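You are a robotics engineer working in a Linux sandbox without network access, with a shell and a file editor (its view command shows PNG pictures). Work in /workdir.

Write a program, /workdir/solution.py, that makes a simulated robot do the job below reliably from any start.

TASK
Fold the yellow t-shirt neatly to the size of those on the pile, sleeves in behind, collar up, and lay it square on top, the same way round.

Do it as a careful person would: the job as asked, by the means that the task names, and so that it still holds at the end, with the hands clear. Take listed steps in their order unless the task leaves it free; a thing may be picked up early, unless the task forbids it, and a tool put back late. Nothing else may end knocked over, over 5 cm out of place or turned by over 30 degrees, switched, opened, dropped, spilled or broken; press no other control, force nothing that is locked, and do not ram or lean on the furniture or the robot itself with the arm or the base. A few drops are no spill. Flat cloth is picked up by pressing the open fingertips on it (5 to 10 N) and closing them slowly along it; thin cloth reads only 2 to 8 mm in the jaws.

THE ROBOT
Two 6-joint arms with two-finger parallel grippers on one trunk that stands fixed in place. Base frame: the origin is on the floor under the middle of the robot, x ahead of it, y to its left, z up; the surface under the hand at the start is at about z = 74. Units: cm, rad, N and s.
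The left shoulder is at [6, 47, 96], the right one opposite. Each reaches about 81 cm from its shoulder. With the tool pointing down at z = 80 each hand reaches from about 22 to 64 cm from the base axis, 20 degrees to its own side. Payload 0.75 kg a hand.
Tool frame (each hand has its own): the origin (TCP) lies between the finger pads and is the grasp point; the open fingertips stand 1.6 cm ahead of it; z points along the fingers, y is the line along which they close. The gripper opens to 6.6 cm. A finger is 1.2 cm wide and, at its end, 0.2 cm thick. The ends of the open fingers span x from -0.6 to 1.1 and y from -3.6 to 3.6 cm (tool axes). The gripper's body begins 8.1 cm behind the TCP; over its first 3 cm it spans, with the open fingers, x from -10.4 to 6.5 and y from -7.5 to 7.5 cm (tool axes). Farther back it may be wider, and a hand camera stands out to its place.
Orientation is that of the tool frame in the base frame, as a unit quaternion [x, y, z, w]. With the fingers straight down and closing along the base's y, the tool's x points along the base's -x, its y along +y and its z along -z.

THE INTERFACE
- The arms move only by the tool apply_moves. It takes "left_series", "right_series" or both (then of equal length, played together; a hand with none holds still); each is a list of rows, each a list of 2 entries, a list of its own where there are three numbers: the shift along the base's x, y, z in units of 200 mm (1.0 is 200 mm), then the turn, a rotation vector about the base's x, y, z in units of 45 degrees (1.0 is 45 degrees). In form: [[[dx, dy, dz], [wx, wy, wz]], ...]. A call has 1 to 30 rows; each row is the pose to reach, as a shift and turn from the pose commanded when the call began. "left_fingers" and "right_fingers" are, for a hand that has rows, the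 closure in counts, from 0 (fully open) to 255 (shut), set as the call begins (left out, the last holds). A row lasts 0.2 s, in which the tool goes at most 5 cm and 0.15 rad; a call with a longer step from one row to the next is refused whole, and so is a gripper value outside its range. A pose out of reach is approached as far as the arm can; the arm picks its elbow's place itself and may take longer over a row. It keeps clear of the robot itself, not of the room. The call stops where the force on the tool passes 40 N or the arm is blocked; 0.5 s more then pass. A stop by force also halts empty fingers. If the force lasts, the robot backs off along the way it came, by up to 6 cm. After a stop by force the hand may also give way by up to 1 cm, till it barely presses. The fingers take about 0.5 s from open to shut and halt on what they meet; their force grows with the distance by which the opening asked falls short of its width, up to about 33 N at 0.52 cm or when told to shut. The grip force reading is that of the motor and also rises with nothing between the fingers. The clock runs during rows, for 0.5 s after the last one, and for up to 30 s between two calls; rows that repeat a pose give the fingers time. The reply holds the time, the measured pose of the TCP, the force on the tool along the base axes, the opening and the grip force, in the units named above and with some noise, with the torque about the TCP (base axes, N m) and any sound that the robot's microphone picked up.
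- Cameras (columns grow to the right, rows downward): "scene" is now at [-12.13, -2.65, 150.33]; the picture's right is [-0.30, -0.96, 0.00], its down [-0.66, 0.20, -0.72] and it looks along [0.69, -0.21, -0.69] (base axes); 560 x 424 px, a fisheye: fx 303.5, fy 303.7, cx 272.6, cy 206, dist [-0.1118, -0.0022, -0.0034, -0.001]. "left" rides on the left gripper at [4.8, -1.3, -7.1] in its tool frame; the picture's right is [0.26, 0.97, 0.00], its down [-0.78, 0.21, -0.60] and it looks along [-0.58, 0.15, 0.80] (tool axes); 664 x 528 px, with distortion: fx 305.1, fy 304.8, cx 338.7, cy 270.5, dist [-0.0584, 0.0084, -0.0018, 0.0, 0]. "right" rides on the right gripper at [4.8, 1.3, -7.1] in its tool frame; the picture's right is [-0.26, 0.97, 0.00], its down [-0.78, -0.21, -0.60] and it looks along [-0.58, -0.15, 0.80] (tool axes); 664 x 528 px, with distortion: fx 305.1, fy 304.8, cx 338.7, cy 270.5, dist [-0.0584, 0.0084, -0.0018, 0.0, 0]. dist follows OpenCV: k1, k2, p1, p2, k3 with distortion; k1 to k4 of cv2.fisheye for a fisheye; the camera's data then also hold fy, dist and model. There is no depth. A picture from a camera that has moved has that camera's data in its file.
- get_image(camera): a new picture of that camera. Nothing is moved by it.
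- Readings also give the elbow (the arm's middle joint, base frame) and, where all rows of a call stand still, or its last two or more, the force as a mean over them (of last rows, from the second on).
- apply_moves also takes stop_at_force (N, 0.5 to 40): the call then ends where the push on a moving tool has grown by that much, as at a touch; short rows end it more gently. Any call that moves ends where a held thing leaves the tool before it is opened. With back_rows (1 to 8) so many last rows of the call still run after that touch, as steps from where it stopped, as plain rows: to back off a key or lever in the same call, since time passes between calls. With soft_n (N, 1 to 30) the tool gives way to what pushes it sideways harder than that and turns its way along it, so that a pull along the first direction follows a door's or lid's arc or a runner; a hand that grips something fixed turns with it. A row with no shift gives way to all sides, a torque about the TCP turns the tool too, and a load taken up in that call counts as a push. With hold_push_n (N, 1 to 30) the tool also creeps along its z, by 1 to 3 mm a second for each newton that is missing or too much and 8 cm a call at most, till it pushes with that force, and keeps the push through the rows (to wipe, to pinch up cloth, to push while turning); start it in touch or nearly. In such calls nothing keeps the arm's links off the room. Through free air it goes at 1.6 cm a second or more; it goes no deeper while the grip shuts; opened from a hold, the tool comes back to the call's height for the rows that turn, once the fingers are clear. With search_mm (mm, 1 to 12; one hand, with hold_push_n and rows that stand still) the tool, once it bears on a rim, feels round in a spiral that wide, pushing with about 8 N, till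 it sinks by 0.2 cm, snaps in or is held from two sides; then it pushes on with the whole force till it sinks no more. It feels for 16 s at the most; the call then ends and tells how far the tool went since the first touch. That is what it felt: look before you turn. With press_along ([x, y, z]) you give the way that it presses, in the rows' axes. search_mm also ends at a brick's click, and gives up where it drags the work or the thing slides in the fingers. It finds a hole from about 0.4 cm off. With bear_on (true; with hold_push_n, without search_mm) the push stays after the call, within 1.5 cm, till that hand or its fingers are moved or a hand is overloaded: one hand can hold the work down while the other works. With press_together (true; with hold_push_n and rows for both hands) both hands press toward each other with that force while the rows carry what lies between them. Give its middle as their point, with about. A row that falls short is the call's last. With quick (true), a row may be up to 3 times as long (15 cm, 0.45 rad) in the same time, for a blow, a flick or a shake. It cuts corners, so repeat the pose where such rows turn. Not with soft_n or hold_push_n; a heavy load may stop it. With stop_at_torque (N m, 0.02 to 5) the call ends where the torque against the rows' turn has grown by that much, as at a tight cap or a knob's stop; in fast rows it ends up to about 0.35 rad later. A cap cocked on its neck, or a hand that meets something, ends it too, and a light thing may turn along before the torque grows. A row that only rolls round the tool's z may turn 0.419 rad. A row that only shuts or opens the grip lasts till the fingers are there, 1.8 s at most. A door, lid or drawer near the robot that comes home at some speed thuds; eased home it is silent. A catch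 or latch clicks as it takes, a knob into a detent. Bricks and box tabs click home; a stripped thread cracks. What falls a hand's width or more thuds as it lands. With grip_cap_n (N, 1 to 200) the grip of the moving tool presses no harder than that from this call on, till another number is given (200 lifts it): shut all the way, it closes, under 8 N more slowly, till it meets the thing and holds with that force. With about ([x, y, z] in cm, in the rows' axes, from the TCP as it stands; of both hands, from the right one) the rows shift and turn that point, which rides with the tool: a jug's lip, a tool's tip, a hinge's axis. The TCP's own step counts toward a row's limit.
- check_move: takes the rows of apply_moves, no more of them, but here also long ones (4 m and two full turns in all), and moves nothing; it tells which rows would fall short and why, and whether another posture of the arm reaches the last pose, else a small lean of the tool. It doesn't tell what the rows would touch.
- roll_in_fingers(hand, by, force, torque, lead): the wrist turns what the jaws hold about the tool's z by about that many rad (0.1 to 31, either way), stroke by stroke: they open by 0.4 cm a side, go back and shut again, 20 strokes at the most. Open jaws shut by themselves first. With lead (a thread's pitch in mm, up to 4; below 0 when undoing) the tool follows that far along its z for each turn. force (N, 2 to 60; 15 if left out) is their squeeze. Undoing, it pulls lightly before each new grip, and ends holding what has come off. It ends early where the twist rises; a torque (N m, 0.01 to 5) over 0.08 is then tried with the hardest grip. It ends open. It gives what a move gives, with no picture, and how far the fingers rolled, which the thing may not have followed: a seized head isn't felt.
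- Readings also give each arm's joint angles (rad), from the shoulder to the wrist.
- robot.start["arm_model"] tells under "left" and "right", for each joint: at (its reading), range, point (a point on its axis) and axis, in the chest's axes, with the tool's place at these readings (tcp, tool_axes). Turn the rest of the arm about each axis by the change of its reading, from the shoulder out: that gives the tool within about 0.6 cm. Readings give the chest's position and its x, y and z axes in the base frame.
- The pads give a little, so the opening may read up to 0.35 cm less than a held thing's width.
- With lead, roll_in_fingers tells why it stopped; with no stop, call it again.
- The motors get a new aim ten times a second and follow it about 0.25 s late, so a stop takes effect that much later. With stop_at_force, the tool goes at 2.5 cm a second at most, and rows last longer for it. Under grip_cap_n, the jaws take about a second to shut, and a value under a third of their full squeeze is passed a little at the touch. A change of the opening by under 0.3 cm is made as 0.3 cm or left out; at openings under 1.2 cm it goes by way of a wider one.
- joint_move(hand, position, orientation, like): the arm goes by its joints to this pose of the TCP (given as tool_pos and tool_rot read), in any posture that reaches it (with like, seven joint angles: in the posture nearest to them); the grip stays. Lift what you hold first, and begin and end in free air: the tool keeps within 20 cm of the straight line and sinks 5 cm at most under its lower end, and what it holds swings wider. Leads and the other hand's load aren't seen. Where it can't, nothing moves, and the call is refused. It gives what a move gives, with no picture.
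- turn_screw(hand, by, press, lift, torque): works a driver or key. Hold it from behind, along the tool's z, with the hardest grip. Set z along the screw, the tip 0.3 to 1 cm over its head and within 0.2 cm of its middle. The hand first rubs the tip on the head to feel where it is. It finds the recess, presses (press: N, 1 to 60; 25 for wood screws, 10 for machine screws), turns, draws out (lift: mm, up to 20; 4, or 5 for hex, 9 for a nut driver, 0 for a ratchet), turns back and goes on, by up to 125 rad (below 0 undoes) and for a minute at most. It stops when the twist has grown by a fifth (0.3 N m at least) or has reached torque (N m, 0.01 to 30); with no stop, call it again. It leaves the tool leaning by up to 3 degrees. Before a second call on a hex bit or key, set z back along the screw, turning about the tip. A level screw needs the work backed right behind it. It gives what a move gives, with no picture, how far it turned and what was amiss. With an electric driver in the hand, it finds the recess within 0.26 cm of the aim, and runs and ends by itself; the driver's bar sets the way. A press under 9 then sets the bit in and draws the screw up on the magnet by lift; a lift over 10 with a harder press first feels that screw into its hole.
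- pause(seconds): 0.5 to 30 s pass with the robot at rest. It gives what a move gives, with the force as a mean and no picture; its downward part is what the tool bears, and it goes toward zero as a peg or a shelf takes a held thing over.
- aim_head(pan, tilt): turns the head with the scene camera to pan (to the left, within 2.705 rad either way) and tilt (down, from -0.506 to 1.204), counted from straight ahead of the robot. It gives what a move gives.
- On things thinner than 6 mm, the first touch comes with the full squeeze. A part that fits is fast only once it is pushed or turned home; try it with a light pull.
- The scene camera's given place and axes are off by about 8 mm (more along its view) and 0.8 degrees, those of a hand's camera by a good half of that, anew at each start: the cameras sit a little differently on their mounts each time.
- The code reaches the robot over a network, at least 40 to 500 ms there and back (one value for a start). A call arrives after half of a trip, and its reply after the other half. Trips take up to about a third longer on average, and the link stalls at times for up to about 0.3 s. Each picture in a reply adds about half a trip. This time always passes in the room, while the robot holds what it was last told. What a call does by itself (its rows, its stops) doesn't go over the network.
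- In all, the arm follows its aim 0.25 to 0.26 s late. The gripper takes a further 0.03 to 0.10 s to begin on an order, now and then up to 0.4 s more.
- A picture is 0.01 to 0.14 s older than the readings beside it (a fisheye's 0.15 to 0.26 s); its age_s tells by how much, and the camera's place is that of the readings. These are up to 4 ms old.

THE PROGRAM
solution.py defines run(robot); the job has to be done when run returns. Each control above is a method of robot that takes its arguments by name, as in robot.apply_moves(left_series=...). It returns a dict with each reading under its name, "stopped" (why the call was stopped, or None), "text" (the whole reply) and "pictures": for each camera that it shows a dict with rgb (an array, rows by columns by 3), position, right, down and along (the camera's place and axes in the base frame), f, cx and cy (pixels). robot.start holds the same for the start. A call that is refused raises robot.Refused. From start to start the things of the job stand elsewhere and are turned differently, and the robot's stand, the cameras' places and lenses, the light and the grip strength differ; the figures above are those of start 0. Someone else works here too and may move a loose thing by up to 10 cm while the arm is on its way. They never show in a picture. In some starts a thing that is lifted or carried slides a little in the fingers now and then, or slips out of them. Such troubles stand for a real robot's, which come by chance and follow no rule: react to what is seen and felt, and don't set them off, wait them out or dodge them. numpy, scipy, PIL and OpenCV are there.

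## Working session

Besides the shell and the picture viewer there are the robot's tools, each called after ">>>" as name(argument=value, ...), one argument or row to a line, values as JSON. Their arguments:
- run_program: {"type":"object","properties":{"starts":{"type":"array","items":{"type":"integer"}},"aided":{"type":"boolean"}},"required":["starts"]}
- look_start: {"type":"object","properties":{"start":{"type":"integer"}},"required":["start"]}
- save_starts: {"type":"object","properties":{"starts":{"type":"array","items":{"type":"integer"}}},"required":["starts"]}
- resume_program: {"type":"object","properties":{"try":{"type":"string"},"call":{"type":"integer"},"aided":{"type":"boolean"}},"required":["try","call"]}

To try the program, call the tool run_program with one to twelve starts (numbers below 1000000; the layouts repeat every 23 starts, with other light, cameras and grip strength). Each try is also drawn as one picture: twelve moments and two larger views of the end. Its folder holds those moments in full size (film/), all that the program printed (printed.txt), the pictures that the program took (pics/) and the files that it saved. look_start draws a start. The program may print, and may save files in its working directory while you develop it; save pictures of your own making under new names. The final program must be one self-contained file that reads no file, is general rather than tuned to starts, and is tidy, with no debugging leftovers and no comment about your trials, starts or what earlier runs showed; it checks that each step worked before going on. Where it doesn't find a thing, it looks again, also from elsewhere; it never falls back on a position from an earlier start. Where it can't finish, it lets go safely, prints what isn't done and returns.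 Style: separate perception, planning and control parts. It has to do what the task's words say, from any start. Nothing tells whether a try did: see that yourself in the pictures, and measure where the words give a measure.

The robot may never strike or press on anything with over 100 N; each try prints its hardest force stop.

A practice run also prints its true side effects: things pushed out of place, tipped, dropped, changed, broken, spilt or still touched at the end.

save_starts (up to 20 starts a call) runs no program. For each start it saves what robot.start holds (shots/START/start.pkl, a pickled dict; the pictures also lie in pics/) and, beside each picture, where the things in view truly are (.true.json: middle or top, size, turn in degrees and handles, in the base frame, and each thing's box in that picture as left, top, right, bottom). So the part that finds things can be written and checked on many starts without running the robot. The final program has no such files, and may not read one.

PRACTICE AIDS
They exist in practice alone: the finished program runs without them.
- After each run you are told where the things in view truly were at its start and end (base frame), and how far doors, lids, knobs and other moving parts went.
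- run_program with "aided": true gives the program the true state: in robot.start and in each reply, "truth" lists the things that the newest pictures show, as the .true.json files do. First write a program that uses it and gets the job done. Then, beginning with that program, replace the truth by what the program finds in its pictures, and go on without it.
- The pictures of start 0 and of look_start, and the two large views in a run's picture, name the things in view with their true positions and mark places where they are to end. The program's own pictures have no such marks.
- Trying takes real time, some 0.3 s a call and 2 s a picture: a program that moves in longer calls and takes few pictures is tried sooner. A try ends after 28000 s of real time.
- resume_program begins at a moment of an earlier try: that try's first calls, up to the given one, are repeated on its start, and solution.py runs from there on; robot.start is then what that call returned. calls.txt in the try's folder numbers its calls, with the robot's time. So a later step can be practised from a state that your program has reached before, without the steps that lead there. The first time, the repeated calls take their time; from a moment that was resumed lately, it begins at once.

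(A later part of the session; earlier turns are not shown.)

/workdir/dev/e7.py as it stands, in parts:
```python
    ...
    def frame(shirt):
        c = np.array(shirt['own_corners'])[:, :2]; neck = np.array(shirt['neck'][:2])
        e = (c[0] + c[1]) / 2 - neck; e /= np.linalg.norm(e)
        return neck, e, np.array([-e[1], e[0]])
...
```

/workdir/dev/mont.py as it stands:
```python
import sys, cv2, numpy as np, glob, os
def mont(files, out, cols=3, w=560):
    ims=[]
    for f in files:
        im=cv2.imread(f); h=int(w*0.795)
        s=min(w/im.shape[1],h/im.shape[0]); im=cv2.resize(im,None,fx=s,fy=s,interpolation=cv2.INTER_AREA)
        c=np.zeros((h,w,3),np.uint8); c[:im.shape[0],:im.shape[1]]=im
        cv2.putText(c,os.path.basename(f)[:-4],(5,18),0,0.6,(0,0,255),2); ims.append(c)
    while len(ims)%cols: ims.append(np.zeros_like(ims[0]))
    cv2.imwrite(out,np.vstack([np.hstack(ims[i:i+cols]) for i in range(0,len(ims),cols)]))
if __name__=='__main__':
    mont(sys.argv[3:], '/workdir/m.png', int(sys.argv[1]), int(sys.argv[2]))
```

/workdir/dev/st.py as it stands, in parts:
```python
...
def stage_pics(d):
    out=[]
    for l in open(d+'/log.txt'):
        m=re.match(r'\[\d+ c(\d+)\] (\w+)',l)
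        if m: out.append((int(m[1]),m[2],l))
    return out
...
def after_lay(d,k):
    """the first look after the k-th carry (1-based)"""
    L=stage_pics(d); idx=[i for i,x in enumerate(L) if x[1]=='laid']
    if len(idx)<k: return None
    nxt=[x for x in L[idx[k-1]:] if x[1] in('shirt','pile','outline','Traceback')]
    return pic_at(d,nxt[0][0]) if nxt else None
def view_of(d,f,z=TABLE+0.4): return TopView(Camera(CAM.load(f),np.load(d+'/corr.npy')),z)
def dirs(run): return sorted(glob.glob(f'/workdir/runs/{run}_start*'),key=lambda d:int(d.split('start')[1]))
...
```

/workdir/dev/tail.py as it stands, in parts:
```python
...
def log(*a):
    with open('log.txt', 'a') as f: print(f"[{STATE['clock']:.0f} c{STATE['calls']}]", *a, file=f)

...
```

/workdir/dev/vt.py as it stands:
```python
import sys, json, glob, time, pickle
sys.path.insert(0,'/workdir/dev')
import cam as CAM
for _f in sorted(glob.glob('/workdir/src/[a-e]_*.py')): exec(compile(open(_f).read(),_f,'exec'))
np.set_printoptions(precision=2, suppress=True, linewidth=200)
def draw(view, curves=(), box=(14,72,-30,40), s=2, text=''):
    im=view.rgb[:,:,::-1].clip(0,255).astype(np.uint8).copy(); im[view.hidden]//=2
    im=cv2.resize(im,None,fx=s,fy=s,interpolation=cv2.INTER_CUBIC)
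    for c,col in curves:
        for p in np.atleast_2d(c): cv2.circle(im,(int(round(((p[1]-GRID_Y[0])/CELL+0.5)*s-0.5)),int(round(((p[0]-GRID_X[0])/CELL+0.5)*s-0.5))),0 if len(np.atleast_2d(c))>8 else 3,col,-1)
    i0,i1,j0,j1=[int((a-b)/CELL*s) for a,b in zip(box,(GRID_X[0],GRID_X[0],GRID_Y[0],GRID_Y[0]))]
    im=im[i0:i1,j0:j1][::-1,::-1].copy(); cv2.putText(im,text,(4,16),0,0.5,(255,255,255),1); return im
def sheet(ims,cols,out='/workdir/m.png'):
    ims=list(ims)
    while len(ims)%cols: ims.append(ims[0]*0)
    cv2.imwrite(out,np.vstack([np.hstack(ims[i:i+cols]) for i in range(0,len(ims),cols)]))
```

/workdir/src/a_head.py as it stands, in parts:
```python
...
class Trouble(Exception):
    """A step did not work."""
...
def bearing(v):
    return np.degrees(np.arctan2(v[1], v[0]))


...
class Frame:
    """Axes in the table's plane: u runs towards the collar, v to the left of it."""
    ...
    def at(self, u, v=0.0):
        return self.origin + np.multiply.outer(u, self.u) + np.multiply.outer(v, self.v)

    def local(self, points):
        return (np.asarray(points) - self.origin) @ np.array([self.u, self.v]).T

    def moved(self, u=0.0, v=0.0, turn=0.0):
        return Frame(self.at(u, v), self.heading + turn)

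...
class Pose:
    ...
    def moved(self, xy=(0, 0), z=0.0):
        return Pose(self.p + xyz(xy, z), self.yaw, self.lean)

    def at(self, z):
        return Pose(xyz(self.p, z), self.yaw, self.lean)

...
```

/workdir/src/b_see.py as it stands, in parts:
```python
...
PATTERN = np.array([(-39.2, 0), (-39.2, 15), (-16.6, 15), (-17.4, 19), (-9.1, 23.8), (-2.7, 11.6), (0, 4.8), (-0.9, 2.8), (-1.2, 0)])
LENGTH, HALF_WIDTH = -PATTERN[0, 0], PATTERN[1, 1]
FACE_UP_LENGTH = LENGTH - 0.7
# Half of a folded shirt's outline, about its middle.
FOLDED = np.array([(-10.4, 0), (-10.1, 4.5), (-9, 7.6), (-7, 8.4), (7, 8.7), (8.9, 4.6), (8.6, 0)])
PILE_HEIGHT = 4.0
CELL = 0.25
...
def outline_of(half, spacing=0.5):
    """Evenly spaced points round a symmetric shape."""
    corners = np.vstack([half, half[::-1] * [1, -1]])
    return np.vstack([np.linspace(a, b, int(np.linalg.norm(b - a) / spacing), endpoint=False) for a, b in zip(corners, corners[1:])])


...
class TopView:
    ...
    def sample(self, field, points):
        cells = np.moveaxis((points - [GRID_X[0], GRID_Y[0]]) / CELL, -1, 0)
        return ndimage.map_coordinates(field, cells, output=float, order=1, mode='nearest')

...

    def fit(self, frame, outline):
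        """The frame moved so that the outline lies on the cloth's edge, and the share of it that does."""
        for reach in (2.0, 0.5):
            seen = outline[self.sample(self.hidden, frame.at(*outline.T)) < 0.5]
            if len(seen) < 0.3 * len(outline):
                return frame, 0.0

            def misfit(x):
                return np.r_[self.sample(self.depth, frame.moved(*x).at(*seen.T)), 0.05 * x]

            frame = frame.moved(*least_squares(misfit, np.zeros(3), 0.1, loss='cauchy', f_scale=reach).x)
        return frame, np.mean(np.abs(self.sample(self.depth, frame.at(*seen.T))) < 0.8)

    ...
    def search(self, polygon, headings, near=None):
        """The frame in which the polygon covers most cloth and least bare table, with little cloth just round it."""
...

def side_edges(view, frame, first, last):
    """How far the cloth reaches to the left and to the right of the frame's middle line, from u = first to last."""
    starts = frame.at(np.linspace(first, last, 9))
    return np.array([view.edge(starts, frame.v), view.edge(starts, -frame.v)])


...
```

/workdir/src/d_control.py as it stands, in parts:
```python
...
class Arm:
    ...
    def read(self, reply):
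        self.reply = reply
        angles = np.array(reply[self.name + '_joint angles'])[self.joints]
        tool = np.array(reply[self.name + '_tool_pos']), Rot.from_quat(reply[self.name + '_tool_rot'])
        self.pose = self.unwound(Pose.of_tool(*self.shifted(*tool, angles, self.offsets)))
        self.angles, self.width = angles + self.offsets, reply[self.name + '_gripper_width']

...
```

>>> run_program(
  starts=[21,44,67,9,6,29,3,4,5,12,18,19],
  aided=true,
)

```text
start 21: the program ran to its end; ended at 160 s after 109 calls; force stops 0; side effects: none; picture: runs/027_start21/film.png
truly, at the start (base frame, cm): yellow t-shirt middle [45.6, 4.0, 74.2], its own corners (two of the hem, then the upper outer ends) [[25.1, -11.1, 74.2], [25.1, 19.1, 74.3], [55.7, 27.0, 74.3], [55.7, -19.0, 74.3]], the middle of its top edge [63.6, 4.0, 74.2], 100% lying open; folded yellow t-shirt middle [35.4, -27.4, 77.0], turned -100.0 degrees; folded yellow t-shirt middle [35.7, -28.2, 75.0], turned -103.0 degrees
truly, at the end (base frame, cm): yellow t-shirt middle [44.5, 5.2, 74.4], its own corners (two of the hem, then the upper outer ends) [[27.8, -9.0, 74.2], [26.2, 19.6, 74.3], [53.6, 26.4, 74.1], [49.8, -17.0, 74.2]], the middle of its top edge [61.8, 3.9, 74.2], 90% lying open; folded yellow t-shirt middle [35.4, -27.4, 77.0], turned -100.0 degrees; folded yellow t-shirt middle [35.7, -28.2, 75.0], turned -103.0 degrees

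start 44: the program ran to its end; ended at 204 s after 109 calls; force stops 0; side effects: none; picture: runs/027_start44/film.png
truly, at the start (base frame, cm): yellow t-shirt middle [45.6, 4.0, 74.2], its own corners (two of the hem, then the upper outer ends) [[25.1, -11.1, 74.2], [25.1, 19.1, 74.3], [55.7, 27.0, 74.3], [55.7, -19.0, 74.3]], the middle of its top edge [63.6, 4.0, 74.2], 100% lying open; folded yellow t-shirt middle [35.4, -27.4, 77.0], turned -100.0 degrees; folded yellow t-shirt middle [35.7, -28.2, 75.0], turned -103.0 degrees
truly, at the end (base frame, cm): yellow t-shirt middle [44.8, 5.0, 74.4], its own corners (two of the hem, then the upper outer ends) [[27.4, -9.4, 74.2], [26.8, 18.8, 75.3], [52.9, 26.6, 74.1], [51.7, -17.1, 74.1]], the middle of its top edge [62.4, 4.6, 74.2], 92% lying open; folded yellow t-shirt middle [35.4, -27.4, 77.0], turned -100.0 degrees; folded yellow t-shirt middle [35.7, -28.2, 75.0], turned -103.0 degrees

start 67: the program ran to its end; ended at 204 s after 109 calls; force stops 0; side effects: none; picture: runs/027_start67/film.png
truly, at the start (base frame, cm): yellow t-shirt middle [45.6, 4.0, 74.2], its own corners (two of the hem, then the upper outer ends) [[25.1, -11.1, 74.2], [25.1, 19.1, 74.3], [55.7, 27.0, 74.3], [55.7, -19.0, 74.3]], the middle of its top edge [63.6, 4.0, 74.2], 100% lying open; folded yellow t-shirt middle [35.4, -27.4, 77.0], turned -100.0 degrees; folded yellow t-shirt middle [35.7, -28.2, 75.0], turned -103.0 degrees
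truly, at the end (base frame, cm): yellow t-shirt middle [45.1, 3.4, 74.4], its own corners (two of the hem, then the upper outer ends) [[29.3, -12.3, 74.2], [25.9, 15.7, 75.1], [52.3, 25.9, 74.2], [53.0, -17.8, 74.2]], the middle of its top edge [62.4, 4.0, 74.2], 90% lying open; folded yellow t-shirt middle [35.4, -27.4, 77.0], turned -100.0 degrees; folded yellow t-shirt middle [35.7, -28.2, 75.0], turned -103.0 degrees

start 9: the program ran to its end; ended at 184 s after 109 calls; force stops 0; side effects: none; picture: runs/027_start9/film.png
truly, at the start (base frame, cm): yellow t-shirt middle [45.6, 4.0, 74.2], its own corners (two of the hem, then the upper outer ends) [[25.1, -11.1, 74.2], [25.1, 19.1, 74.3], [55.7, 27.0, 74.3], [55.7, -19.0, 74.3]], the middle of its top edge [63.6, 4.0, 74.2], 100% lying open; folded yellow t-shirt middle [39.4, -30.7, 77.0], turned -120.0 degrees; folded yellow t-shirt middle [39.0, -31.4, 75.0], turned -122.0 degrees
truly, at the end (base frame, cm): yellow t-shirt middle [44.3, 5.0, 74.4], its own corners (two of the hem, then the upper outer ends) [[27.4, -9.2, 74.5], [26.6, 19.3, 74.2], [51.4, 26.3, 74.1], [51.6, -17.0, 74.2]], the middle of its top edge [61.7, 5.0, 74.2], 90% lying open; folded yellow t-shirt middle [39.4, -30.7, 77.0], turned -120.0 degrees; folded yellow t-shirt middle [39.0, -31.4, 75.0], turned -122.0 degrees

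start 6: the program ran to its end; ended at 203 s after 109 calls; force stops 0; side effects: none; picture: runs/027_start6/film.png
truly, at the start (base frame, cm): yellow t-shirt middle [45.6, 4.0, 74.2], its own corners (two of the hem, then the upper outer ends) [[25.1, -11.1, 74.2], [25.1, 19.1, 74.3], [55.7, 27.0, 74.3], [55.7, -19.0, 74.3]], the middle of its top edge [63.6, 4.0, 74.2], 100% lying open; folded yellow t-shirt middle [36.8, -29.3, 77.0], turned -95.0 degrees; folded yellow t-shirt middle [37.2, -30.0, 75.0], turned -98.0 degrees
truly, at the end (base frame, cm): yellow t-shirt middle [44.1, 6.5, 74.4], its own corners (two of the hem, then the upper outer ends) [[23.9, -5.5, 74.2], [26.6, 21.1, 75.1], [53.1, 28.3, 74.1], [51.8, -16.4, 74.1]], the middle of its top edge [61.4, 5.8, 74.2], 94% lying open; folded yellow t-shirt middle [36.8, -29.3, 77.0], turned -95.0 degrees; folded yellow t-shirt middle [37.2, -30.0, 75.0], turned -98.0 degrees

start 29: the program ran to its end; ended at 178 s after 109 calls; force stops 0; side effects: none; picture: runs/027_start29/film.png
truly, at the start (base frame, cm): yellow t-shirt middle [45.6, 4.0, 74.2], its own corners (two of the hem, then the upper outer ends) [[25.1, -11.1, 74.2], [25.1, 19.1, 74.3], [55.7, 27.0, 74.3], [55.7, -19.0, 74.3]], the middle of its top edge [63.6, 4.0, 74.2], 100% lying open; folded yellow t-shirt middle [36.8, -29.3, 77.0], turned -95.0 degrees; folded yellow t-shirt middle [37.2, -30.0, 75.0], turned -98.0 degrees
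truly, at the end (base frame, cm): yellow t-shirt middle [44.7, 5.8, 74.4], its own corners (two of the hem, then the upper outer ends) [[25.6, -7.4, 74.3], [27.2, 20.4, 74.2], [52.3, 27.8, 74.1], [53.0, -16.8, 74.2]], the middle of its top edge [62.0, 5.8, 74.2], 93% lying open; folded yellow t-shirt middle [36.8, -29.3, 77.0], turned -95.0 degrees; folded yellow t-shirt middle [37.2, -30.0, 75.0], turned -98.0 degrees

start 3: the program ran to its end; ended at 169 s after 109 calls; force stops 0; side effects: none; picture: runs/027_start3/film.png
truly, at the start (base frame, cm): yellow t-shirt middle [45.6, -6.0, 74.2], its own corners (two of the hem, then the upper outer ends) [[25.1, -21.1, 74.2], [25.1, 9.1, 74.3], [55.7, 17.0, 74.3], [55.7, -29.0, 74.3]], the middle of its top edge [63.6, -6.0, 74.2], 100% lying open; folded yellow t-shirt middle [41.4, -41.6, 77.0], turned -72.0 degrees; folded yellow t-shirt middle [42.2, -41.7, 75.0], turned -75.0 degrees
truly, at the end (base frame, cm): yellow t-shirt middle [44.4, -7.0, 74.4], its own corners (two of the hem, then the upper outer ends) [[27.6, -22.0, 74.2], [24.5, 5.4, 74.7], [51.3, 15.7, 74.3], [53.1, -28.6, 74.1]], the middle of its top edge [61.9, -6.2, 74.2], 94% lying open; folded yellow t-shirt middle [41.4, -41.6, 77.0], turned -72.0 degrees; folded yellow t-shirt middle [42.2, -41.7, 75.0], turned -75.0 degrees

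start 4: the program ran to its end; ended at 204 s after 109 calls; force stops 0; side effects: none; picture: runs/027_start4/film.png
truly, at the start (base frame, cm): yellow t-shirt middle [45.6, -6.0, 74.2], its own corners (two of the hem, then the upper outer ends) [[25.1, -21.1, 74.2], [25.1, 9.1, 74.3], [55.7, 17.0, 74.3], [55.7, -29.0, 74.3]], the middle of its top edge [63.6, -6.0, 74.2], 100% lying open; folded yellow t-shirt middle [35.7, -41.7, 77.0], turned -95.0 degrees; folded yellow t-shirt middle [36.2, -42.4, 75.0], turned -97.0 degrees
truly, at the end (base frame, cm): yellow t-shirt middle [44.1, -5.8, 74.4], its own corners (two of the hem, then the upper outer ends) [[26.7, -20.0, 74.2], [25.2, 7.4, 74.3], [51.9, 16.8, 74.3], [52.4, -27.9, 74.2]], the middle of its top edge [61.4, -5.5, 74.2], 92% lying open; folded yellow t-shirt middle [35.7, -41.7, 77.0], turned -95.0 degrees; folded yellow t-shirt middle [36.2, -42.4, 75.0], turned -97.0 degrees

start 5: the program ran to its end; ended at 194 s after 109 calls; force stops 0; side effects: none; picture: runs/027_start5/film.png
truly, at the start (base frame, cm): yellow t-shirt middle [45.6, 9.0, 74.2], its own corners (two of the hem, then the upper outer ends) [[25.1, -6.1, 74.2], [25.1, 24.1, 74.3], [55.7, 32.0, 74.3], [55.7, -14.0, 74.3]], the middle of its top edge [63.6, 9.0, 74.2], 100% lying open; folded yellow t-shirt middle [39.4, -26.5, 77.0], turned -60.0 degrees; folded yellow t-shirt middle [40.1, -26.8, 75.0], turned -63.0 degrees
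truly, at the end (base frame, cm): yellow t-shirt middle [43.3, 8.5, 74.4], its own corners (two of the hem, then the upper outer ends) [[27.1, -7.2, 74.2], [23.6, 21.3, 74.4], [50.2, 30.7, 74.1], [52.1, -13.2, 74.1]], the middle of its top edge [60.9, 9.2, 74.2], 93% lying open; folded yellow t-shirt middle [39.4, -26.5, 77.0], turned -60.0 degrees; folded yellow t-shirt middle [40.1, -26.8, 75.0], turned -63.0 degrees

start 12: the program ran to its end; ended at 178 s after 109 calls; force stops 1, the hardest at 40 N; side effects: none; picture: runs/027_start12/film.png
truly, at the start (base frame, cm): yellow t-shirt middle [45.6, -11.0, 74.2], its own corners (two of the hem, then the upper outer ends) [[25.1, -26.1, 74.2], [25.1, 4.1, 74.3], [55.7, 12.0, 74.3], [55.7, -34.0, 74.3]], the middle of its top edge [63.6, -11.0, 74.2], 100% lying open; folded yellow t-shirt middle [35.1, -45.9, 77.0], turned -90.0 degrees; folded yellow t-shirt middle [35.7, -46.5, 75.0], turned -93.0 degrees
truly, at the end (base frame, cm): yellow t-shirt middle [43.2, -10.9, 74.4], its own corners (two of the hem, then the upper outer ends) [[23.9, -25.1, 74.2], [25.2, 3.9, 74.5], [49.2, 10.5, 74.1], [52.2, -32.8, 74.1]], the middle of its top edge [60.8, -10.3, 74.2], 94% lying open; folded yellow t-shirt middle [35.1, -45.9, 77.0], turned -90.0 degrees; folded yellow t-shirt middle [35.7, -46.5, 75.0], turned -93.0 degrees

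start 18: the program ran to its end; ended at 173 s after 109 calls; force stops 0; side effects: none; picture: runs/027_start18/film.png
truly, at the start (base frame, cm): yellow t-shirt middle [45.6, -6.0, 74.2], its own corners (two of the hem, then the upper outer ends) [[25.1, -21.1, 74.2], [25.1, 9.1, 74.3], [55.7, 17.0, 74.3], [55.7, -29.0, 74.3]], the middle of its top edge [63.6, -6.0, 74.2], 100% lying open; folded yellow t-shirt middle [42.5, -41.5, 77.0], turned -76.0 degrees; folded yellow t-shirt middle [43.2, -41.6, 75.0], turned -79.0 degrees
truly, at the end (base frame, cm): yellow t-shirt middle [44.4, -5.6, 74.3], its own corners (two of the hem, then the upper outer ends) [[24.2, -18.6, 74.2], [27.7, 10.0, 74.2], [52.3, 16.6, 74.1], [53.1, -28.5, 74.1]], the middle of its top edge [61.6, -5.8, 74.2], 96% lying open; folded yellow t-shirt middle [42.5, -41.5, 77.0], turned -76.0 degrees; folded yellow t-shirt middle [43.2, -41.6, 75.0], turned -79.0 degrees

start 19: the program ran to its end; ended at 170 s after 109 calls; force stops 0; side effects: none; picture: runs/027_start19/film.png
truly, at the start (base frame, cm): yellow t-shirt middle [46.6, -4.7, 74.2], its own corners (two of the hem, then the upper outer ends) [[25.0, -18.3, 74.2], [27.2, 11.8, 74.2], [58.3, 17.5, 74.3], [55.0, -28.4, 74.3]], the middle of its top edge [64.5, -6.1, 74.2], 100% lying open; folded yellow t-shirt middle [35.5, -45.0, 77.0], turned -96.0 degrees; folded yellow t-shirt middle [35.9, -45.7, 75.0], turned -99.0 degrees
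truly, at the end (base frame, cm): yellow t-shirt middle [45.2, -4.1, 74.3], its own corners (two of the hem, then the upper outer ends) [[26.3, -16.7, 74.4], [28.1, 11.7, 74.6], [55.4, 17.5, 74.1], [51.4, -27.2, 74.1]], the middle of its top edge [62.5, -5.6, 74.2], 94% lying open; folded yellow t-shirt middle [35.5, -45.0, 77.0], turned -96.0 degrees; folded yellow t-shirt middle [35.9, -45.7, 75.0], turned -99.0 degrees
```

```bash
cd /workdir; cat > dev/an7.py <<'E'
import glob,sys,numpy as np
R=[]
for d in glob.glob(f'/workdir/runs/{sys.argv[1]}_start*'):
    s=int(d.split('start')[1])
    for l in open(d+'/log.txt'):
        if 'TRIAL' in l:
            t=list(map(float,l.split('TRIAL')[1].split()))
            for h in (0,1): R.append((s,h,t[0],round(t[1]/6)*6,t[2],t[3],t[4],t[7+h],t[10+h]))
R=np.array(R); w=R[:,7]
print(np.histogram(w,np.arange(0,1.0,0.04))[0])
def show(name,m): print(name.ljust(16),m.sum(),'empty %.2f thin(<.28) %.2f (<.33) %.2f  thick(>.55) %.2f  median %.2f'%((w[m]<.1).mean(),(w[m]<.28).mean(),(w[m]<.33).mean(),(w[m]>.55).mean(),np.median(w[m])),'z %.2f'%R[m,8].mean())
for name,c in (('start',0),('hand',1),('u',3),('force',4)):
    for v in np.unique(R[:,c]): show(f'{name} {v:g}',R[:,c]==v)
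for c,o in sorted({(r[5],r[6]) for r in R}): show(f'cap {c:g} op {o:g}',(R[:,5]==c)&(R[:,6]==o))
for k in range(0,18,3): show(f'k {k}',(R[:,2]>=k)&(R[:,2]<k+3))
E
python dev/an7.py 027
```

```text
[24  2  0  0  2  5  5 25 68 76 75 47 22 17 12 15 11  9  9  2  3  2  1  0]
start 3          36 empty 0.03 thin(<.28) 0.03 (<.33) 0.28  thick(>.55) 0.06  median 0.36 z 74.19
start 4          36 empty 0.06 thin(<.28) 0.06 (<.33) 0.17  thick(>.55) 0.14  median 0.41 z 74.26
start 5          36 empty 0.11 thin(<.28) 0.19 (<.33) 0.25  thick(>.55) 0.08  median 0.39 z 74.32
start 6          36 empty 0.06 thin(<.28) 0.14 (<.33) 0.31  thick(>.55) 0.08  median 0.37 z 74.28
start 9          36 empty 0.00 thin(<.28) 0.03 (<.33) 0.22  thick(>.55) 0.19  median 0.38 z 74.20
start 12         36 empty 0.14 thin(<.28) 0.17 (<.33) 0.22  thick(>.55) 0.25  median 0.40 z 73.97
start 18         36 empty 0.17 thin(<.28) 0.22 (<.33) 0.39  thick(>.55) 0.03  median 0.34 z 74.05
start 19         36 empty 0.00 thin(<.28) 0.03 (<.33) 0.08  thick(>.55) 0.19  median 0.42 z 74.31
start 21         36 empty 0.03 thin(<.28) 0.03 (<.33) 0.17  thick(>.55) 0.14  median 0.39 z 74.10
start 29         36 empty 0.08 thin(<.28) 0.11 (<.33) 0.17  thick(>.55) 0.17  median 0.40 z 74.25
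start 44         36 empty 0.00 thin(<.28) 0.00 (<.33) 0.11  thick(>.55) 0.17  median 0.40 z 74.12
start 67         36 empty 0.06 thin(<.28) 0.06 (<.33) 0.06  thick(>.55) 0.28  median 0.46 z 74.29
hand 0           216 empty 0.04 thin(<.28) 0.05 (<.33) 0.10  thick(>.55) 0.17  median 0.41 z 74.25
hand 1           216 empty 0.08 thin(<.28) 0.13 (<.33) 0.30  thick(>.55) 0.12  median 0.38 z 74.13
u -36            144 empty 0.06 thin(<.28) 0.08 (<.33) 0.20  thick(>.55) 0.16  median 0.40 z 74.20
u -30            144 empty 0.06 thin(<.28) 0.10 (<.33) 0.19  thick(>.55) 0.14  median 0.39 z 74.19
u -24            144 empty 0.07 thin(<.28) 0.08 (<.33) 0.21  thick(>.55) 0.15  median 0.40 z 74.19
force 4          144 empty 0.10 thin(<.28) 0.12 (<.33) 0.25  thick(>.55) 0.11  median 0.37 z 74.21
force 6.5        144 empty 0.04 thin(<.28) 0.08 (<.33) 0.20  thick(>.55) 0.19  median 0.40 z 74.19
force 9.5        144 empty 0.04 thin(<.28) 0.06 (<.33) 0.15  thick(>.55) 0.14  median 0.40 z 74.18
cap 7 op 5       72 empty 0.04 thin(<.28) 0.07 (<.33) 0.24  thick(>.55) 0.12  median 0.39 z 74.19
cap 7 op 6.6     72 empty 0.06 thin(<.28) 0.07 (<.33) 0.17  thick(>.55) 0.28  median 0.43 z 74.19
cap 30 op 3.6    72 empty 0.10 thin(<.28) 0.22 (<.33) 0.42  thick(>.55) 0.24  median 0.34 z 74.20
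cap 30 op 5      72 empty 0.07 thin(<.28) 0.07 (<.33) 0.12  thick(>.55) 0.04  median 0.40 z 74.20
cap 30 op 6.6    72 empty 0.06 thin(<.28) 0.06 (<.33) 0.15  thick(>.55) 0.21  median 0.40 z 74.19
cap 200 op 5     72 empty 0.04 thin(<.28) 0.04 (<.33) 0.11  thick(>.55) 0.00  median 0.40 z 74.19
k 0              72 empty 0.08 thin(<.28) 0.10 (<.33) 0.22  thick(>.55) 0.22  median 0.40 z 74.19
k 3              72 empty 0.00 thin(<.28) 0.03 (<.33) 0.17  thick(>.55) 0.17  median 0.38 z 74.18
k 6              72 empty 0.07 thin(<.28) 0.12 (<.33) 0.21  thick(>.55) 0.14  median 0.40 z 74.20
k 9              72 empty 0.10 thin(<.28) 0.12 (<.33) 0.22  thick(>.55) 0.18  median 0.40 z 74.19
k 12             72 empty 0.06 thin(<.28) 0.08 (<.33) 0.15  thick(>.55) 0.12  median 0.40 z 74.20
k 15             72 empty 0.06 thin(<.28) 0.07 (<.33) 0.24  thick(>.55) 0.06  median 0.38 z 74.19
```

```bash
cd /workdir; cat >> dev/an7.py <<'E'
print()
for s in np.unique(R[:,0]):
  for h in (0,1):
    m=R[(R[:,0]==s)&(R[:,1]==h)]
    print(int(s),'LR'[h],' '.join(f'{x[7]*100:2.0f}' if x[7]>=.28 else f'[{x[7]*100:.0f} f{x[4]:g} c{x[5]:g} o{x[6]:g} z{x[8]-np.median(m[:,8]):+.1f}]' for x in m))
E
python dev/an7.py 027 | tail -24
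```

```text
3 L 32 36 [0 f6.5 c30 o3.6 z+0.1] 44 32 56 36 36 44 36 52 52 36 32 36 36 40 32
3 R 36 40 32 32 32 52 36 40 44 36 56 32 36 40 44 48 40 32
4 L 44 40 44 38 55 42 44 34 38 32 49 40 40 44 [4 f9.5 c30 o5 z+0.2] 34 63 49
4 R 74 42 30 38 36 30 36 30 72 [0 f9.5 c30 o3.6 z+0.4] 44 82 44 36 46 46 67 40
5 L [0 f6.5 c30 o6.6 z+0.2] 48 61 31 37 34 [0 f6.5 c200 o5 z+0.7] [0 f9.5 c30 o5 z+0.9] 44 75 37 37 34 44 44 68 [0 f4 c7 o6.6 z+0.4] 41
5 R 44 34 44 51 [20 f6.5 c30 o3.6 z-0.0] 37 54 54 34 31 37 44 [24 f4 c7 o5 z+0.2] 41 41 [20 f4 c30 o3.6 z+0.0] 41 41
6 L 35 32 37 38 35 42 38 58 40 38 42 66 37 37 34 48 35 35
6 R 42 42 70 [26 f9.5 c30 o3.6 z+0.0] 35 30 30 [19 f6.5 c30 o3.6 z+0.0] 54 51 [0 f9.5 c7 o5 z+0.2] 32 30 [0 f6.5 c30 o5 z+0.3] [19 f4 c30 o3.6 z-0.0] 30 37 38
9 L 32 48 68 40 36 44 44 32 44 56 40 72 72 40 36 36 36 44
9 R 64 40 36 36 36 36 32 [24 f6.5 c30 o3.6 z+0.0] 40 32 40 56 84 36 36 32 32 32
12 L 53 [25 f6.5 c30 o3.6 z+0.0] 35 60 40 47 40 62 45 65 40 75 42 65 55 33 35 40
12 R 42 82 38 60 40 35 [0 f4 c200 o5 z+0.0] 85 40 [0 f9.5 c30 o3.6 z+0.3] [0 f4 c7 o6.6 z+0.3] 62 38 28 40 [0 f4 c30 o3.6 z+0.7] [0 f4 c30 o5 z-0.0] 30
18 L 40 79 32 34 34 49 34 43 34 43 52 43 43 47 41 41 34 43
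18 R 31 [0 f4 c7 o5 z+0.1] [0 f4 c30 o3.6 z-0.2] 31 50 31 [22 f6.5 c7 o5 z+0.1] [23 f6.5 c7 o6.6 z-0.0] [0 f6.5 c30 o3.6 z+0.1] [0 f4 c30 o6.6 z+0.0] 38 [0 f4 c200 o5 z-0.2] 41 34 [0 f4 c7 o6.6 z+0.2] 34 31 32
19 L 46 62 41 62 35 62 46 37 44 46 57 44 35 39 62 37 35 37
19 R 37 44 39 62 37 62 46 39 44 48 [25 f4 c30 o3.6 z+0.0] 39 39 46 28 41 30 46
21 L 39 62 [0 f4 c30 o6.6 z+0.2] 53 35 35 51 69 35 44 46 35 46 90 44 48 35 41
21 R 37 30 64 41 39 28 39 64 32 39 39 55 37 37 39 39 32 30
29 L 59 53 59 59 38 42 49 45 35 56 35 45 59 42 38 53 53 45
29 R 35 38 [0 f4 c30 o6.6 z+0.0] 32 35 70 42 [0 f9.5 c30 o5 z+0.2] 38 42 [21 f9.5 c30 o3.6 z+0.2] [0 f6.5 c30 o3.6 z+0.2] 28 35 45 35 35 38
44 L 37 34 31 37 34 34 71 47 47 28 40 40 40 74 40 47 37 43
44 R 37 34 59 71 50 40 74 31 40 74 40 31 37 37 40 53 40 40
67 L 66 80 36 42 40 64 34 70 42 40 44 40 [0 f4 c7 o6.6 z+0.2] 42 48 62 48 [6 f4 c7 o5 z+0.2]
67 R 48 76 42 34 54 64 42 48 70 48 40 38 62 64 48 42 48 40
```

```bash
cd /workdir/dev; cat > z1.py <<'E'
from st import *
ims=[]
for s in (21,44,90,6):
    d=f'/workdir/runs/026_start{s}'; L=stage_pics(d)
    pin=[l for c,k,l in L if k=='pinch'][1]; P=np.array([list(map(float,m.split()))[:2] for m in re.findall(r'[lr] \[([^\]]*)\] e',pin)])
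    ims.append(draw(view_of(d,after_lay(d,1)),[(P,(0,0,255))],box=(18,70,-16,42),s=1.9,text=str(s)))
for s in (21,44,90,6):
    d=f'/workdir/runs/026_start{s}'
    ims.append(draw(view_of(d,after_lay(d,2)),box=(18,70,-22,36),s=1.9,text=str(s)))
sheet(ims,4)
E
python z1.py; cp ../m.png ../m1.png; ls ../runs/026_start44/film; python mont.py 3 600 ../runs/026_start44/film/*0[2-6]*  ../runs/026_start90/film/*06*
```

```text
00_0s.png
01_8s.png
02_14s.png
03_25s.png
04_50s.png
05_55s.png
06_79s.png
07_86s.png
08_109s.png
09_123s.png
10_134s.png
11_143s.png
```

View /workdir/m1.png

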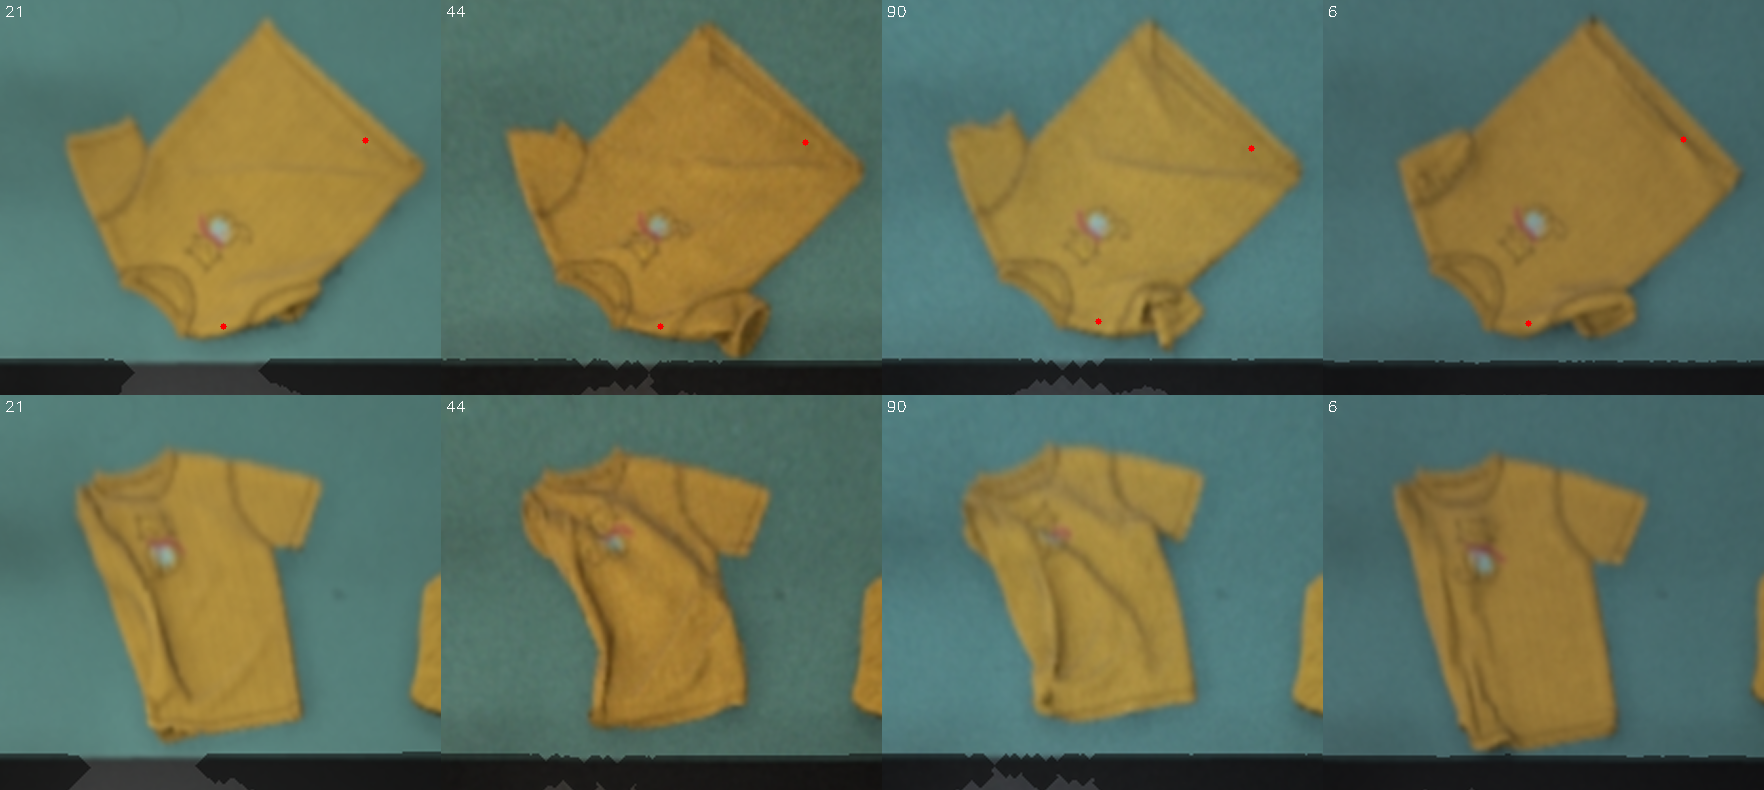

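View /workdir/m.png

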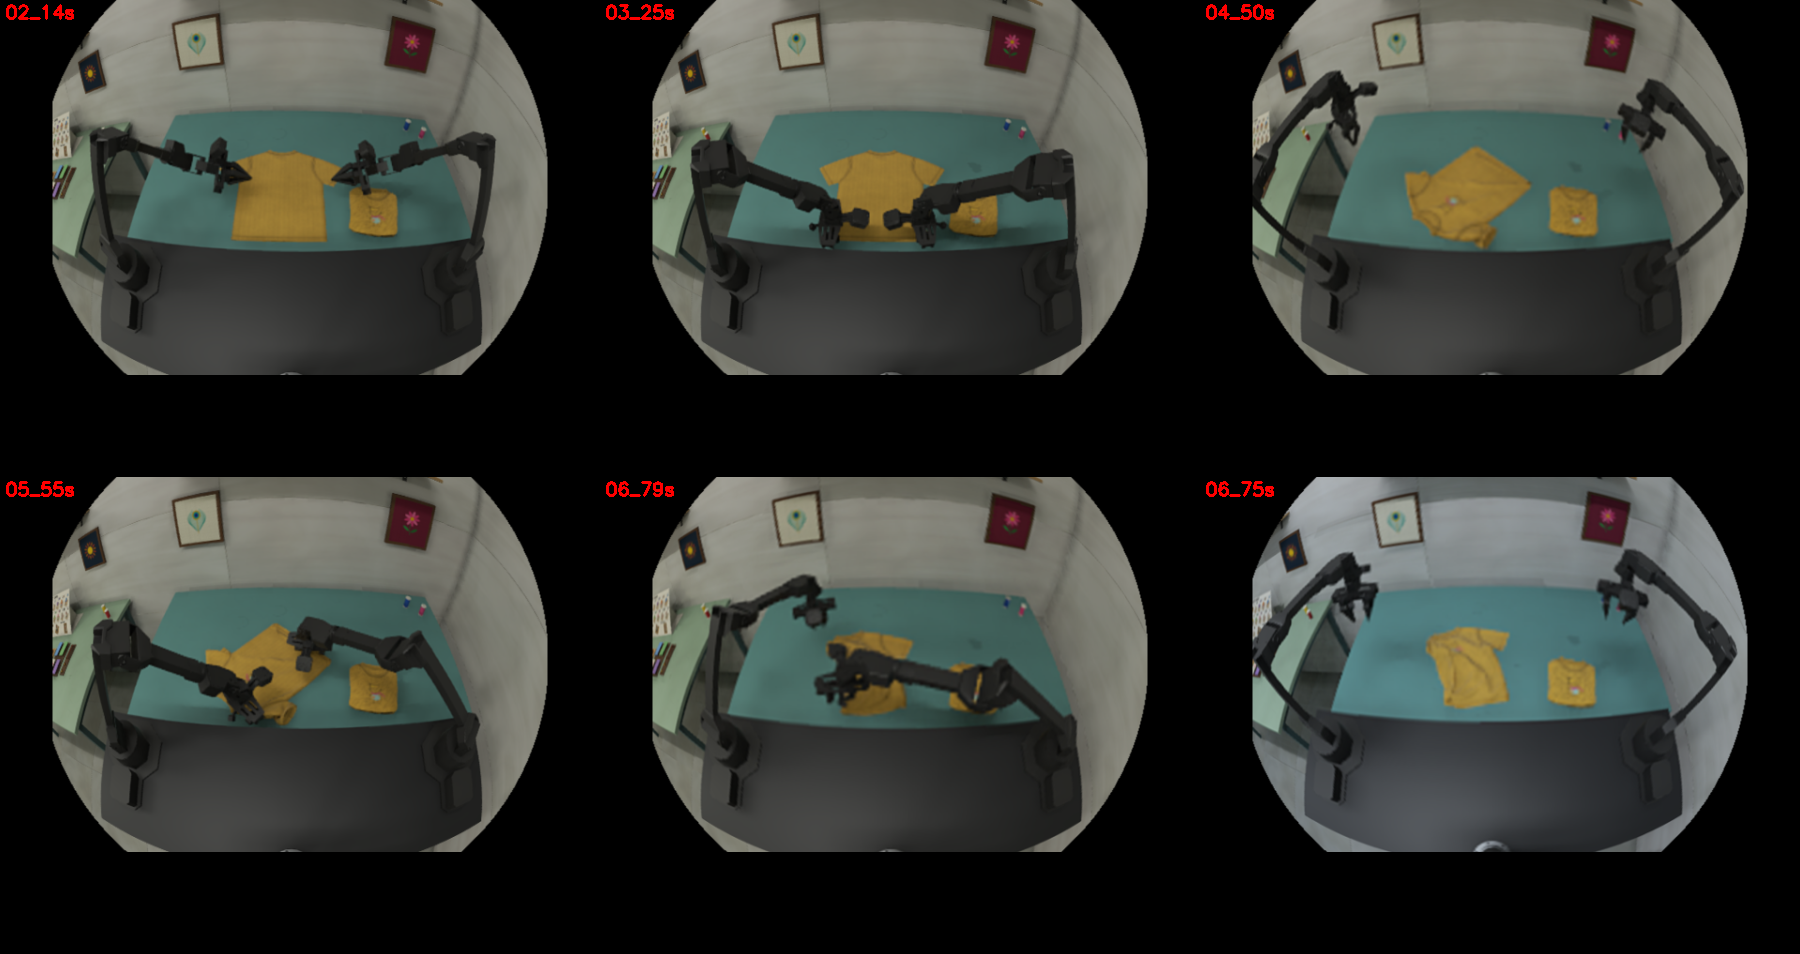

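```bash
cd /workdir/dev; cat > z2.py <<'E'
from st import *
def spot(view,frame):
    near=(np.linalg.norm(view.xy-frame.at(-15),axis=-1)<10)&(view.depth>1.5)
    pale=cv2.GaussianBlur(view.rgb[...,2]/(view.rgb[...,0]+1),(0,0),1.5)
    base=np.median(pale[near]); top=pale[near].max()
    m=near&(pale>(base+top)/2)
    return view.xy[m].mean(0),base,top,m.sum()*CELL**2
for run in ('021','024','026'):
  for d in dirs(run):
    out=[]
    L=[l for c,k,l in stage_pics(d) if k=='shirt']
    for k in (1,2,3):
        f=after_lay(d,k)
        if not f or len(L)<=k: continue
        m=re.search(r'shirt \(([^)]*)\) neck err \[([^\]]*)\]',L[k]); x,y,h=map(float,m[1].split(',')); e=list(map(float,m[2].split()))
        fr=Frame((x,y),h); p,b,t,a=spot(view_of(d,f),fr); neck=fr.at(e[0]-0.7,e[1])
        out.append(f'{fr.local(p)} d={np.linalg.norm(p-neck):.1f} {b:.2f} {t:.2f} {a:.0f}')
    print(run,d.split('start')[1],' | '.join(out))
E
python z2.py | awk 'NR%2==0'
```

```text
021 1 [-14.36  -0.36] d=13.2 0.31 0.86 5 | [-12.88  -1.17] d=12.3 0.31 0.87 6 | [-12.45  -0.7 ] d=11.8 0.30 0.83 5
021 5 [-14.23  -0.36] d=13.3 0.38 1.05 5 | [-12.98  -1.07] d=11.5 0.38 1.06 5 | [-12.7   -0.42] d=10.7 0.38 1.01 6
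021 8 [-14.46  -0.52] d=13.6 0.33 0.93 5 | [-12.84  -1.08] d=11.9 0.33 0.93 6 | [-14.83  -0.62] d=11.5 0.33 0.89 5
021 11 [-14.36  -0.3 ] d=13.4 0.33 0.93 5 | [-12.77  -1.16] d=11.5 0.33 0.94 6 | [-11.99  -1.21] d=10.4 0.33 0.95 6
021 13 [-14.3  -0.3] d=13.5 0.36 1.01 5 | [-13.22  -1.24] d=12.0 0.36 0.98 5
021 21 [-13.75   0.17] d=13.1 0.35 0.96 5 | [-12.14  -1.89] d=11.3 0.35 0.76 4
024 1 [-14.02  -0.57] d=12.8 0.31 0.86 5 | [-12.81  -1.26] d=12.4 0.31 0.88 6 | [-12.58  -1.8 ] d=11.7 0.31 0.82 5
024 5 [-14.15  -0.37] d=13.4 0.38 1.05 5 | [-13.03  -1.51] d=11.5 0.39 1.04 5 | [-12.47  -0.99] d=10.5 0.39 0.97 5
024 8 [-14.55  -0.07] d=13.7 0.32 0.92 5
024 11 [-14.1   -0.49] d=13.0 0.33 0.93 5
024 13 
024 21 [-13.85  -0.15] d=13.1 0.35 0.95 5 | [-12.85  -1.39] d=12.0 0.36 0.99 6 | [-12.38  -0.84] d=11.3 0.36 0.96 6
026 21 [-13.85  -0.18] d=13.1 0.35 0.95 5 | [-13.08  -0.72] d=12.2 0.36 0.95 5 | [-11.91  -1.61] d=11.0 0.36 0.91 5
026 44 [-13.97  -0.22] d=12.8 0.31 0.86 4 | [-11.41  -2.07] d=10.6 0.31 0.77 4
026 67 [-13.94   0.09] d=13.4 0.33 0.91 5
026 90 [-13.74  -0.34] d=12.9 0.39 1.03 5 | [-11.52  -0.88] d=10.8 0.39 0.62 5
026 113 [-13.08   1.79] d=12.5 0.35 0.99 5 | [-11.35  -2.38] d=10.3 0.36 0.94 5
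026 136 [-13.83   4.19] d=12.9 0.36 1.02 5 | [-13.18  -1.95] d=12.2 0.37 0.79 4 | [-12.26   0.96] d=11.1 0.36 1.01 5
```

```bash
cd /workdir; python - <<'E'
import re
p='src/b_see.py'; s=open(p).read()
s=s.replace('''FACE_UP_LENGTH = LENGTH - 0.7
''','''FACE_UP_LENGTH = LENGTH - 0.7
PRINT = np.array([-14.1, -0.3])     # the palest spot of the print on the shirt's front
''')
s=s.replace('''    def fit(self, frame, outline):
        """The frame moved so that the outline lies on the cloth's edge, and the share of it that does."""
''','''    def palest_spot(self, about, radius):
        """The middle of the print's white part, or None if the cloth there is plain."""
        near = (np.linalg.norm(self.xy - about, axis=-1) < radius) & (self.depth > 1.5)
        paleness = cv2.GaussianBlur(self.rgb[..., 2] / (self.rgb[..., 0] + 1), (0, 0), 1.5)
        if not near.any() or paleness[near].max() < 1.4 * np.median(paleness[near]):
            return None
        return self.xy[near & (paleness > (np.median(paleness[near]) + paleness[near].max()) / 2)].mean(0)

    def fit(self, frame, outline, spot=None):
        """The frame moved so that the outline lies on the cloth's edge and the print on the spot, and the share of outline that fits."""
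''')
s=s.replace('''                return np.r_[self.sample(self.depth, frame.moved(*x).at(*seen.T)), 0.05 * x]
''','''                moved = frame.moved(*x)
                return np.r_[self.sample(self.depth, moved.at(*seen.T)), 0.05 * x, [] if spot is None else np.tile(moved.local(spot) - PRINT, 12)]
''')
s=s.replace('''def side_edges(''','''def find_collar_end(view, headings):
    """Frame of a shirt that lies face up and may be bent, true at the collar: it goes by the print and the shoulders."""
    outline = outline_of(PATTERN)
    rough = view.search(outline, headings)
    spot = view.palest_spot(rough.at(*PRINT), 10)
    if spot is None:
        raise Trouble('the shirt does not lie face up')
    heading = bearing(spot - rough.at(-LENGTH, PRINT[1]))
    shoulders = outline[(outline[:, 0] > -3) & (np.abs(outline[:, 1]) < 9.5)]
    frame, share = max((view.fit(Frame(spot, heading + turn).moved(*-PRINT), shoulders, spot) for turn in (0, -12, 12)), key=lambda fit: fit[1])
    if share < 0.6:
        raise Trouble('the collar does not lie flat')
    return frame


def side_edges(''')
open(p,'w').write(s)
E
cd dev; cat > z3.py <<'E'
from st import *
ims=[]
for run in ('021','024','026'):
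  for d in dirs(run):
    L=[l for c,k,l in stage_pics(d) if k=='shirt']
    f=after_lay(d,1)
    if not f or len(L)<=1: continue
    m=re.search(r'shirt \(([^)]*)\) neck err \[([^\]]*)\]',L[1]); x,y,h=map(float,m[1].split(',')); e=list(map(float,m[2].split()))
    fr=Frame((x,y),h); neck=fr.at(e[0]-0.7,e[1]); v=view_of(d,f)
    try: t0=time.time(); top=find_collar_end(v,135+np.arange(-30,31,6))
    except Trouble as t: print(d,t); continue
    print(run,d.split('start')[1],'old',e,'new',top.moved(-.7).local(neck),round(top.heading),round(h),round(time.time()-t0,2))
E
python z3.py
```

```text
021 0 old [-0.5, -0.1] new [-0.44  0.04] 134 134 0.03
021 1 old [-0.5, -0.2] new [-0.36 -0.2 ] 134 134 0.02
021 2 old [-0.3, -0.3] new [-0.21 -0.15] 134 134 0.02
021 5 old [-0.2, 0.1] new [-0.18  0.23] 135 135 0.02
021 7 old [-0.2, -0.2] new [-0.05  0.04] 134 134 0.02
021 8 old [-0.2, -0.5] new [-0.09 -0.14] 133 134 0.02
021 9 old [-0.3, 0.1] new [-0.23  0.11] 134 134 0.02
021 11 old [-0.3, -0.5] new [-0.2  -0.15] 129 131 0.02
021 12 old [-0.3, 0.2] new [-0.29  0.43] 135 136 0.02
021 13 old [-0.1, -0.2] new [-0.02 -0.09] 134 135 0.02
021 20 old [-0.2, 0.0] new [-0.03  0.24] 130 130 0.02
021 21 old [-0.0, 1.3] new [-0.22  0.42] 138 136 0.02
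024 0 old [-0.6, -0.1] new [-0.53  0.1 ] 133 134 0.02
024 1 old [-0.5, 0.2] new [-0.53 -0.1 ] 134 132 0.02
024 2 old [-0.3, 0.0] new [-0.17  0.1 ] 134 135 0.02
024 5 old [-0.1, 0.3] new [-0.07  0.31] 133 133 0.02
024 7 old [-0.2, 0.1] new [-0.28 -0.31] 136 134 0.02
024 8 old [-0.2, -0.6] new [ 0.03 -0.3 ] 136 138 0.02
024 9 old [0.1, 5.7] new [-0.05  0.09] 142 130 0.02
024 11 old [-0.4, 0.0] new [-0.37  0.13] 134 134 0.02
024 12 old [-0.4, 0.1] new [-0.47  0.43] 130 130 0.02
024 20 old [-0.3, -0.0] new [-0.34  0.44] 128 130 0.02
024 21 old [-0.2, 2.0] new [-0.23  0.26] 141 134 0.02
026 6 old [-0.3, 0.2] new [-0.29  0.18] 134 134 0.02
026 21 old [-0.1, 0.5] new [-0.23  0.1 ] 138 137 0.02
026 29 old [-0.5, 0.1] new [-0.57 -0.12] 134 133 0.02
026 44 old [-0.5, 0.1] new [-0.54 -0.29] 138 136 0.02
026 52 old [-0.2, 0.2] new [-0.25 -0.11] 136 134 0.02
026 67 old [0.1, 0.6] new [-0.04 -0.16] 139 137 0.02
026 75 old [0.5, 2.8] new [-0.07 -3.44] 151 130 0.03
026 90 old [-0.2, 0.4] new [-0.29 -0.14] 139 136 0.02
026 98 old [0.0, -0.8] new [-0.16 -0.59] 140 135 0.02
026 113 old [-0.2, 4.6] new [-0.45  0.41] 140 130 0.03
026 121 old [-0.4, -0.4] new [-0.4  -0.19] 134 134 0.02
026 136 old [-0.9, 8.3] new [ 0.12 -5.67] 167 124 0.03
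```

```bash
cd /workdir/dev; cat > z4.py <<'E'
from st import *
acc=[];ims=[]
U,V=np.meshgrid(np.arange(4,-20,-0.1),np.arange(14,-14,-0.1),indexing='ij')
for run in ('021','024','026'):
  for d in dirs(run):
    f=after_lay(d,1)
    if not f or (run,d.split('start')[1])==('024','13'): continue
    v=view_of(d,f); top=find_collar_end(v,135+np.arange(-30,31,6))
    im=v.sample(v.rgb[...,0],top.at(U,V)); im/=np.median(im[60:,60:220])
    if run=='026' and d.split('start')[1] in('75','136'): ims.append(im)
    else: acc.append(im)
ims=[np.mean(acc,0)]+ims
out=[]
for im in ims:
    im=cv2.cvtColor(cv2.resize(((im-0.55)*500).clip(0,255).astype(np.uint8),None,fx=2,fy=2),cv2.COLOR_GRAY2BGR)
    for u in range(0,-20,-2):
        for vv in range(-12,13,2): cv2.circle(im,(int((14-vv)*20),int((4-u)*20)),1,(0,0,255) if u and vv else (255,0,0),-1)
    out.append(im)
sheet(out,3)
E
python z4.py
```

```text
(no output)
```

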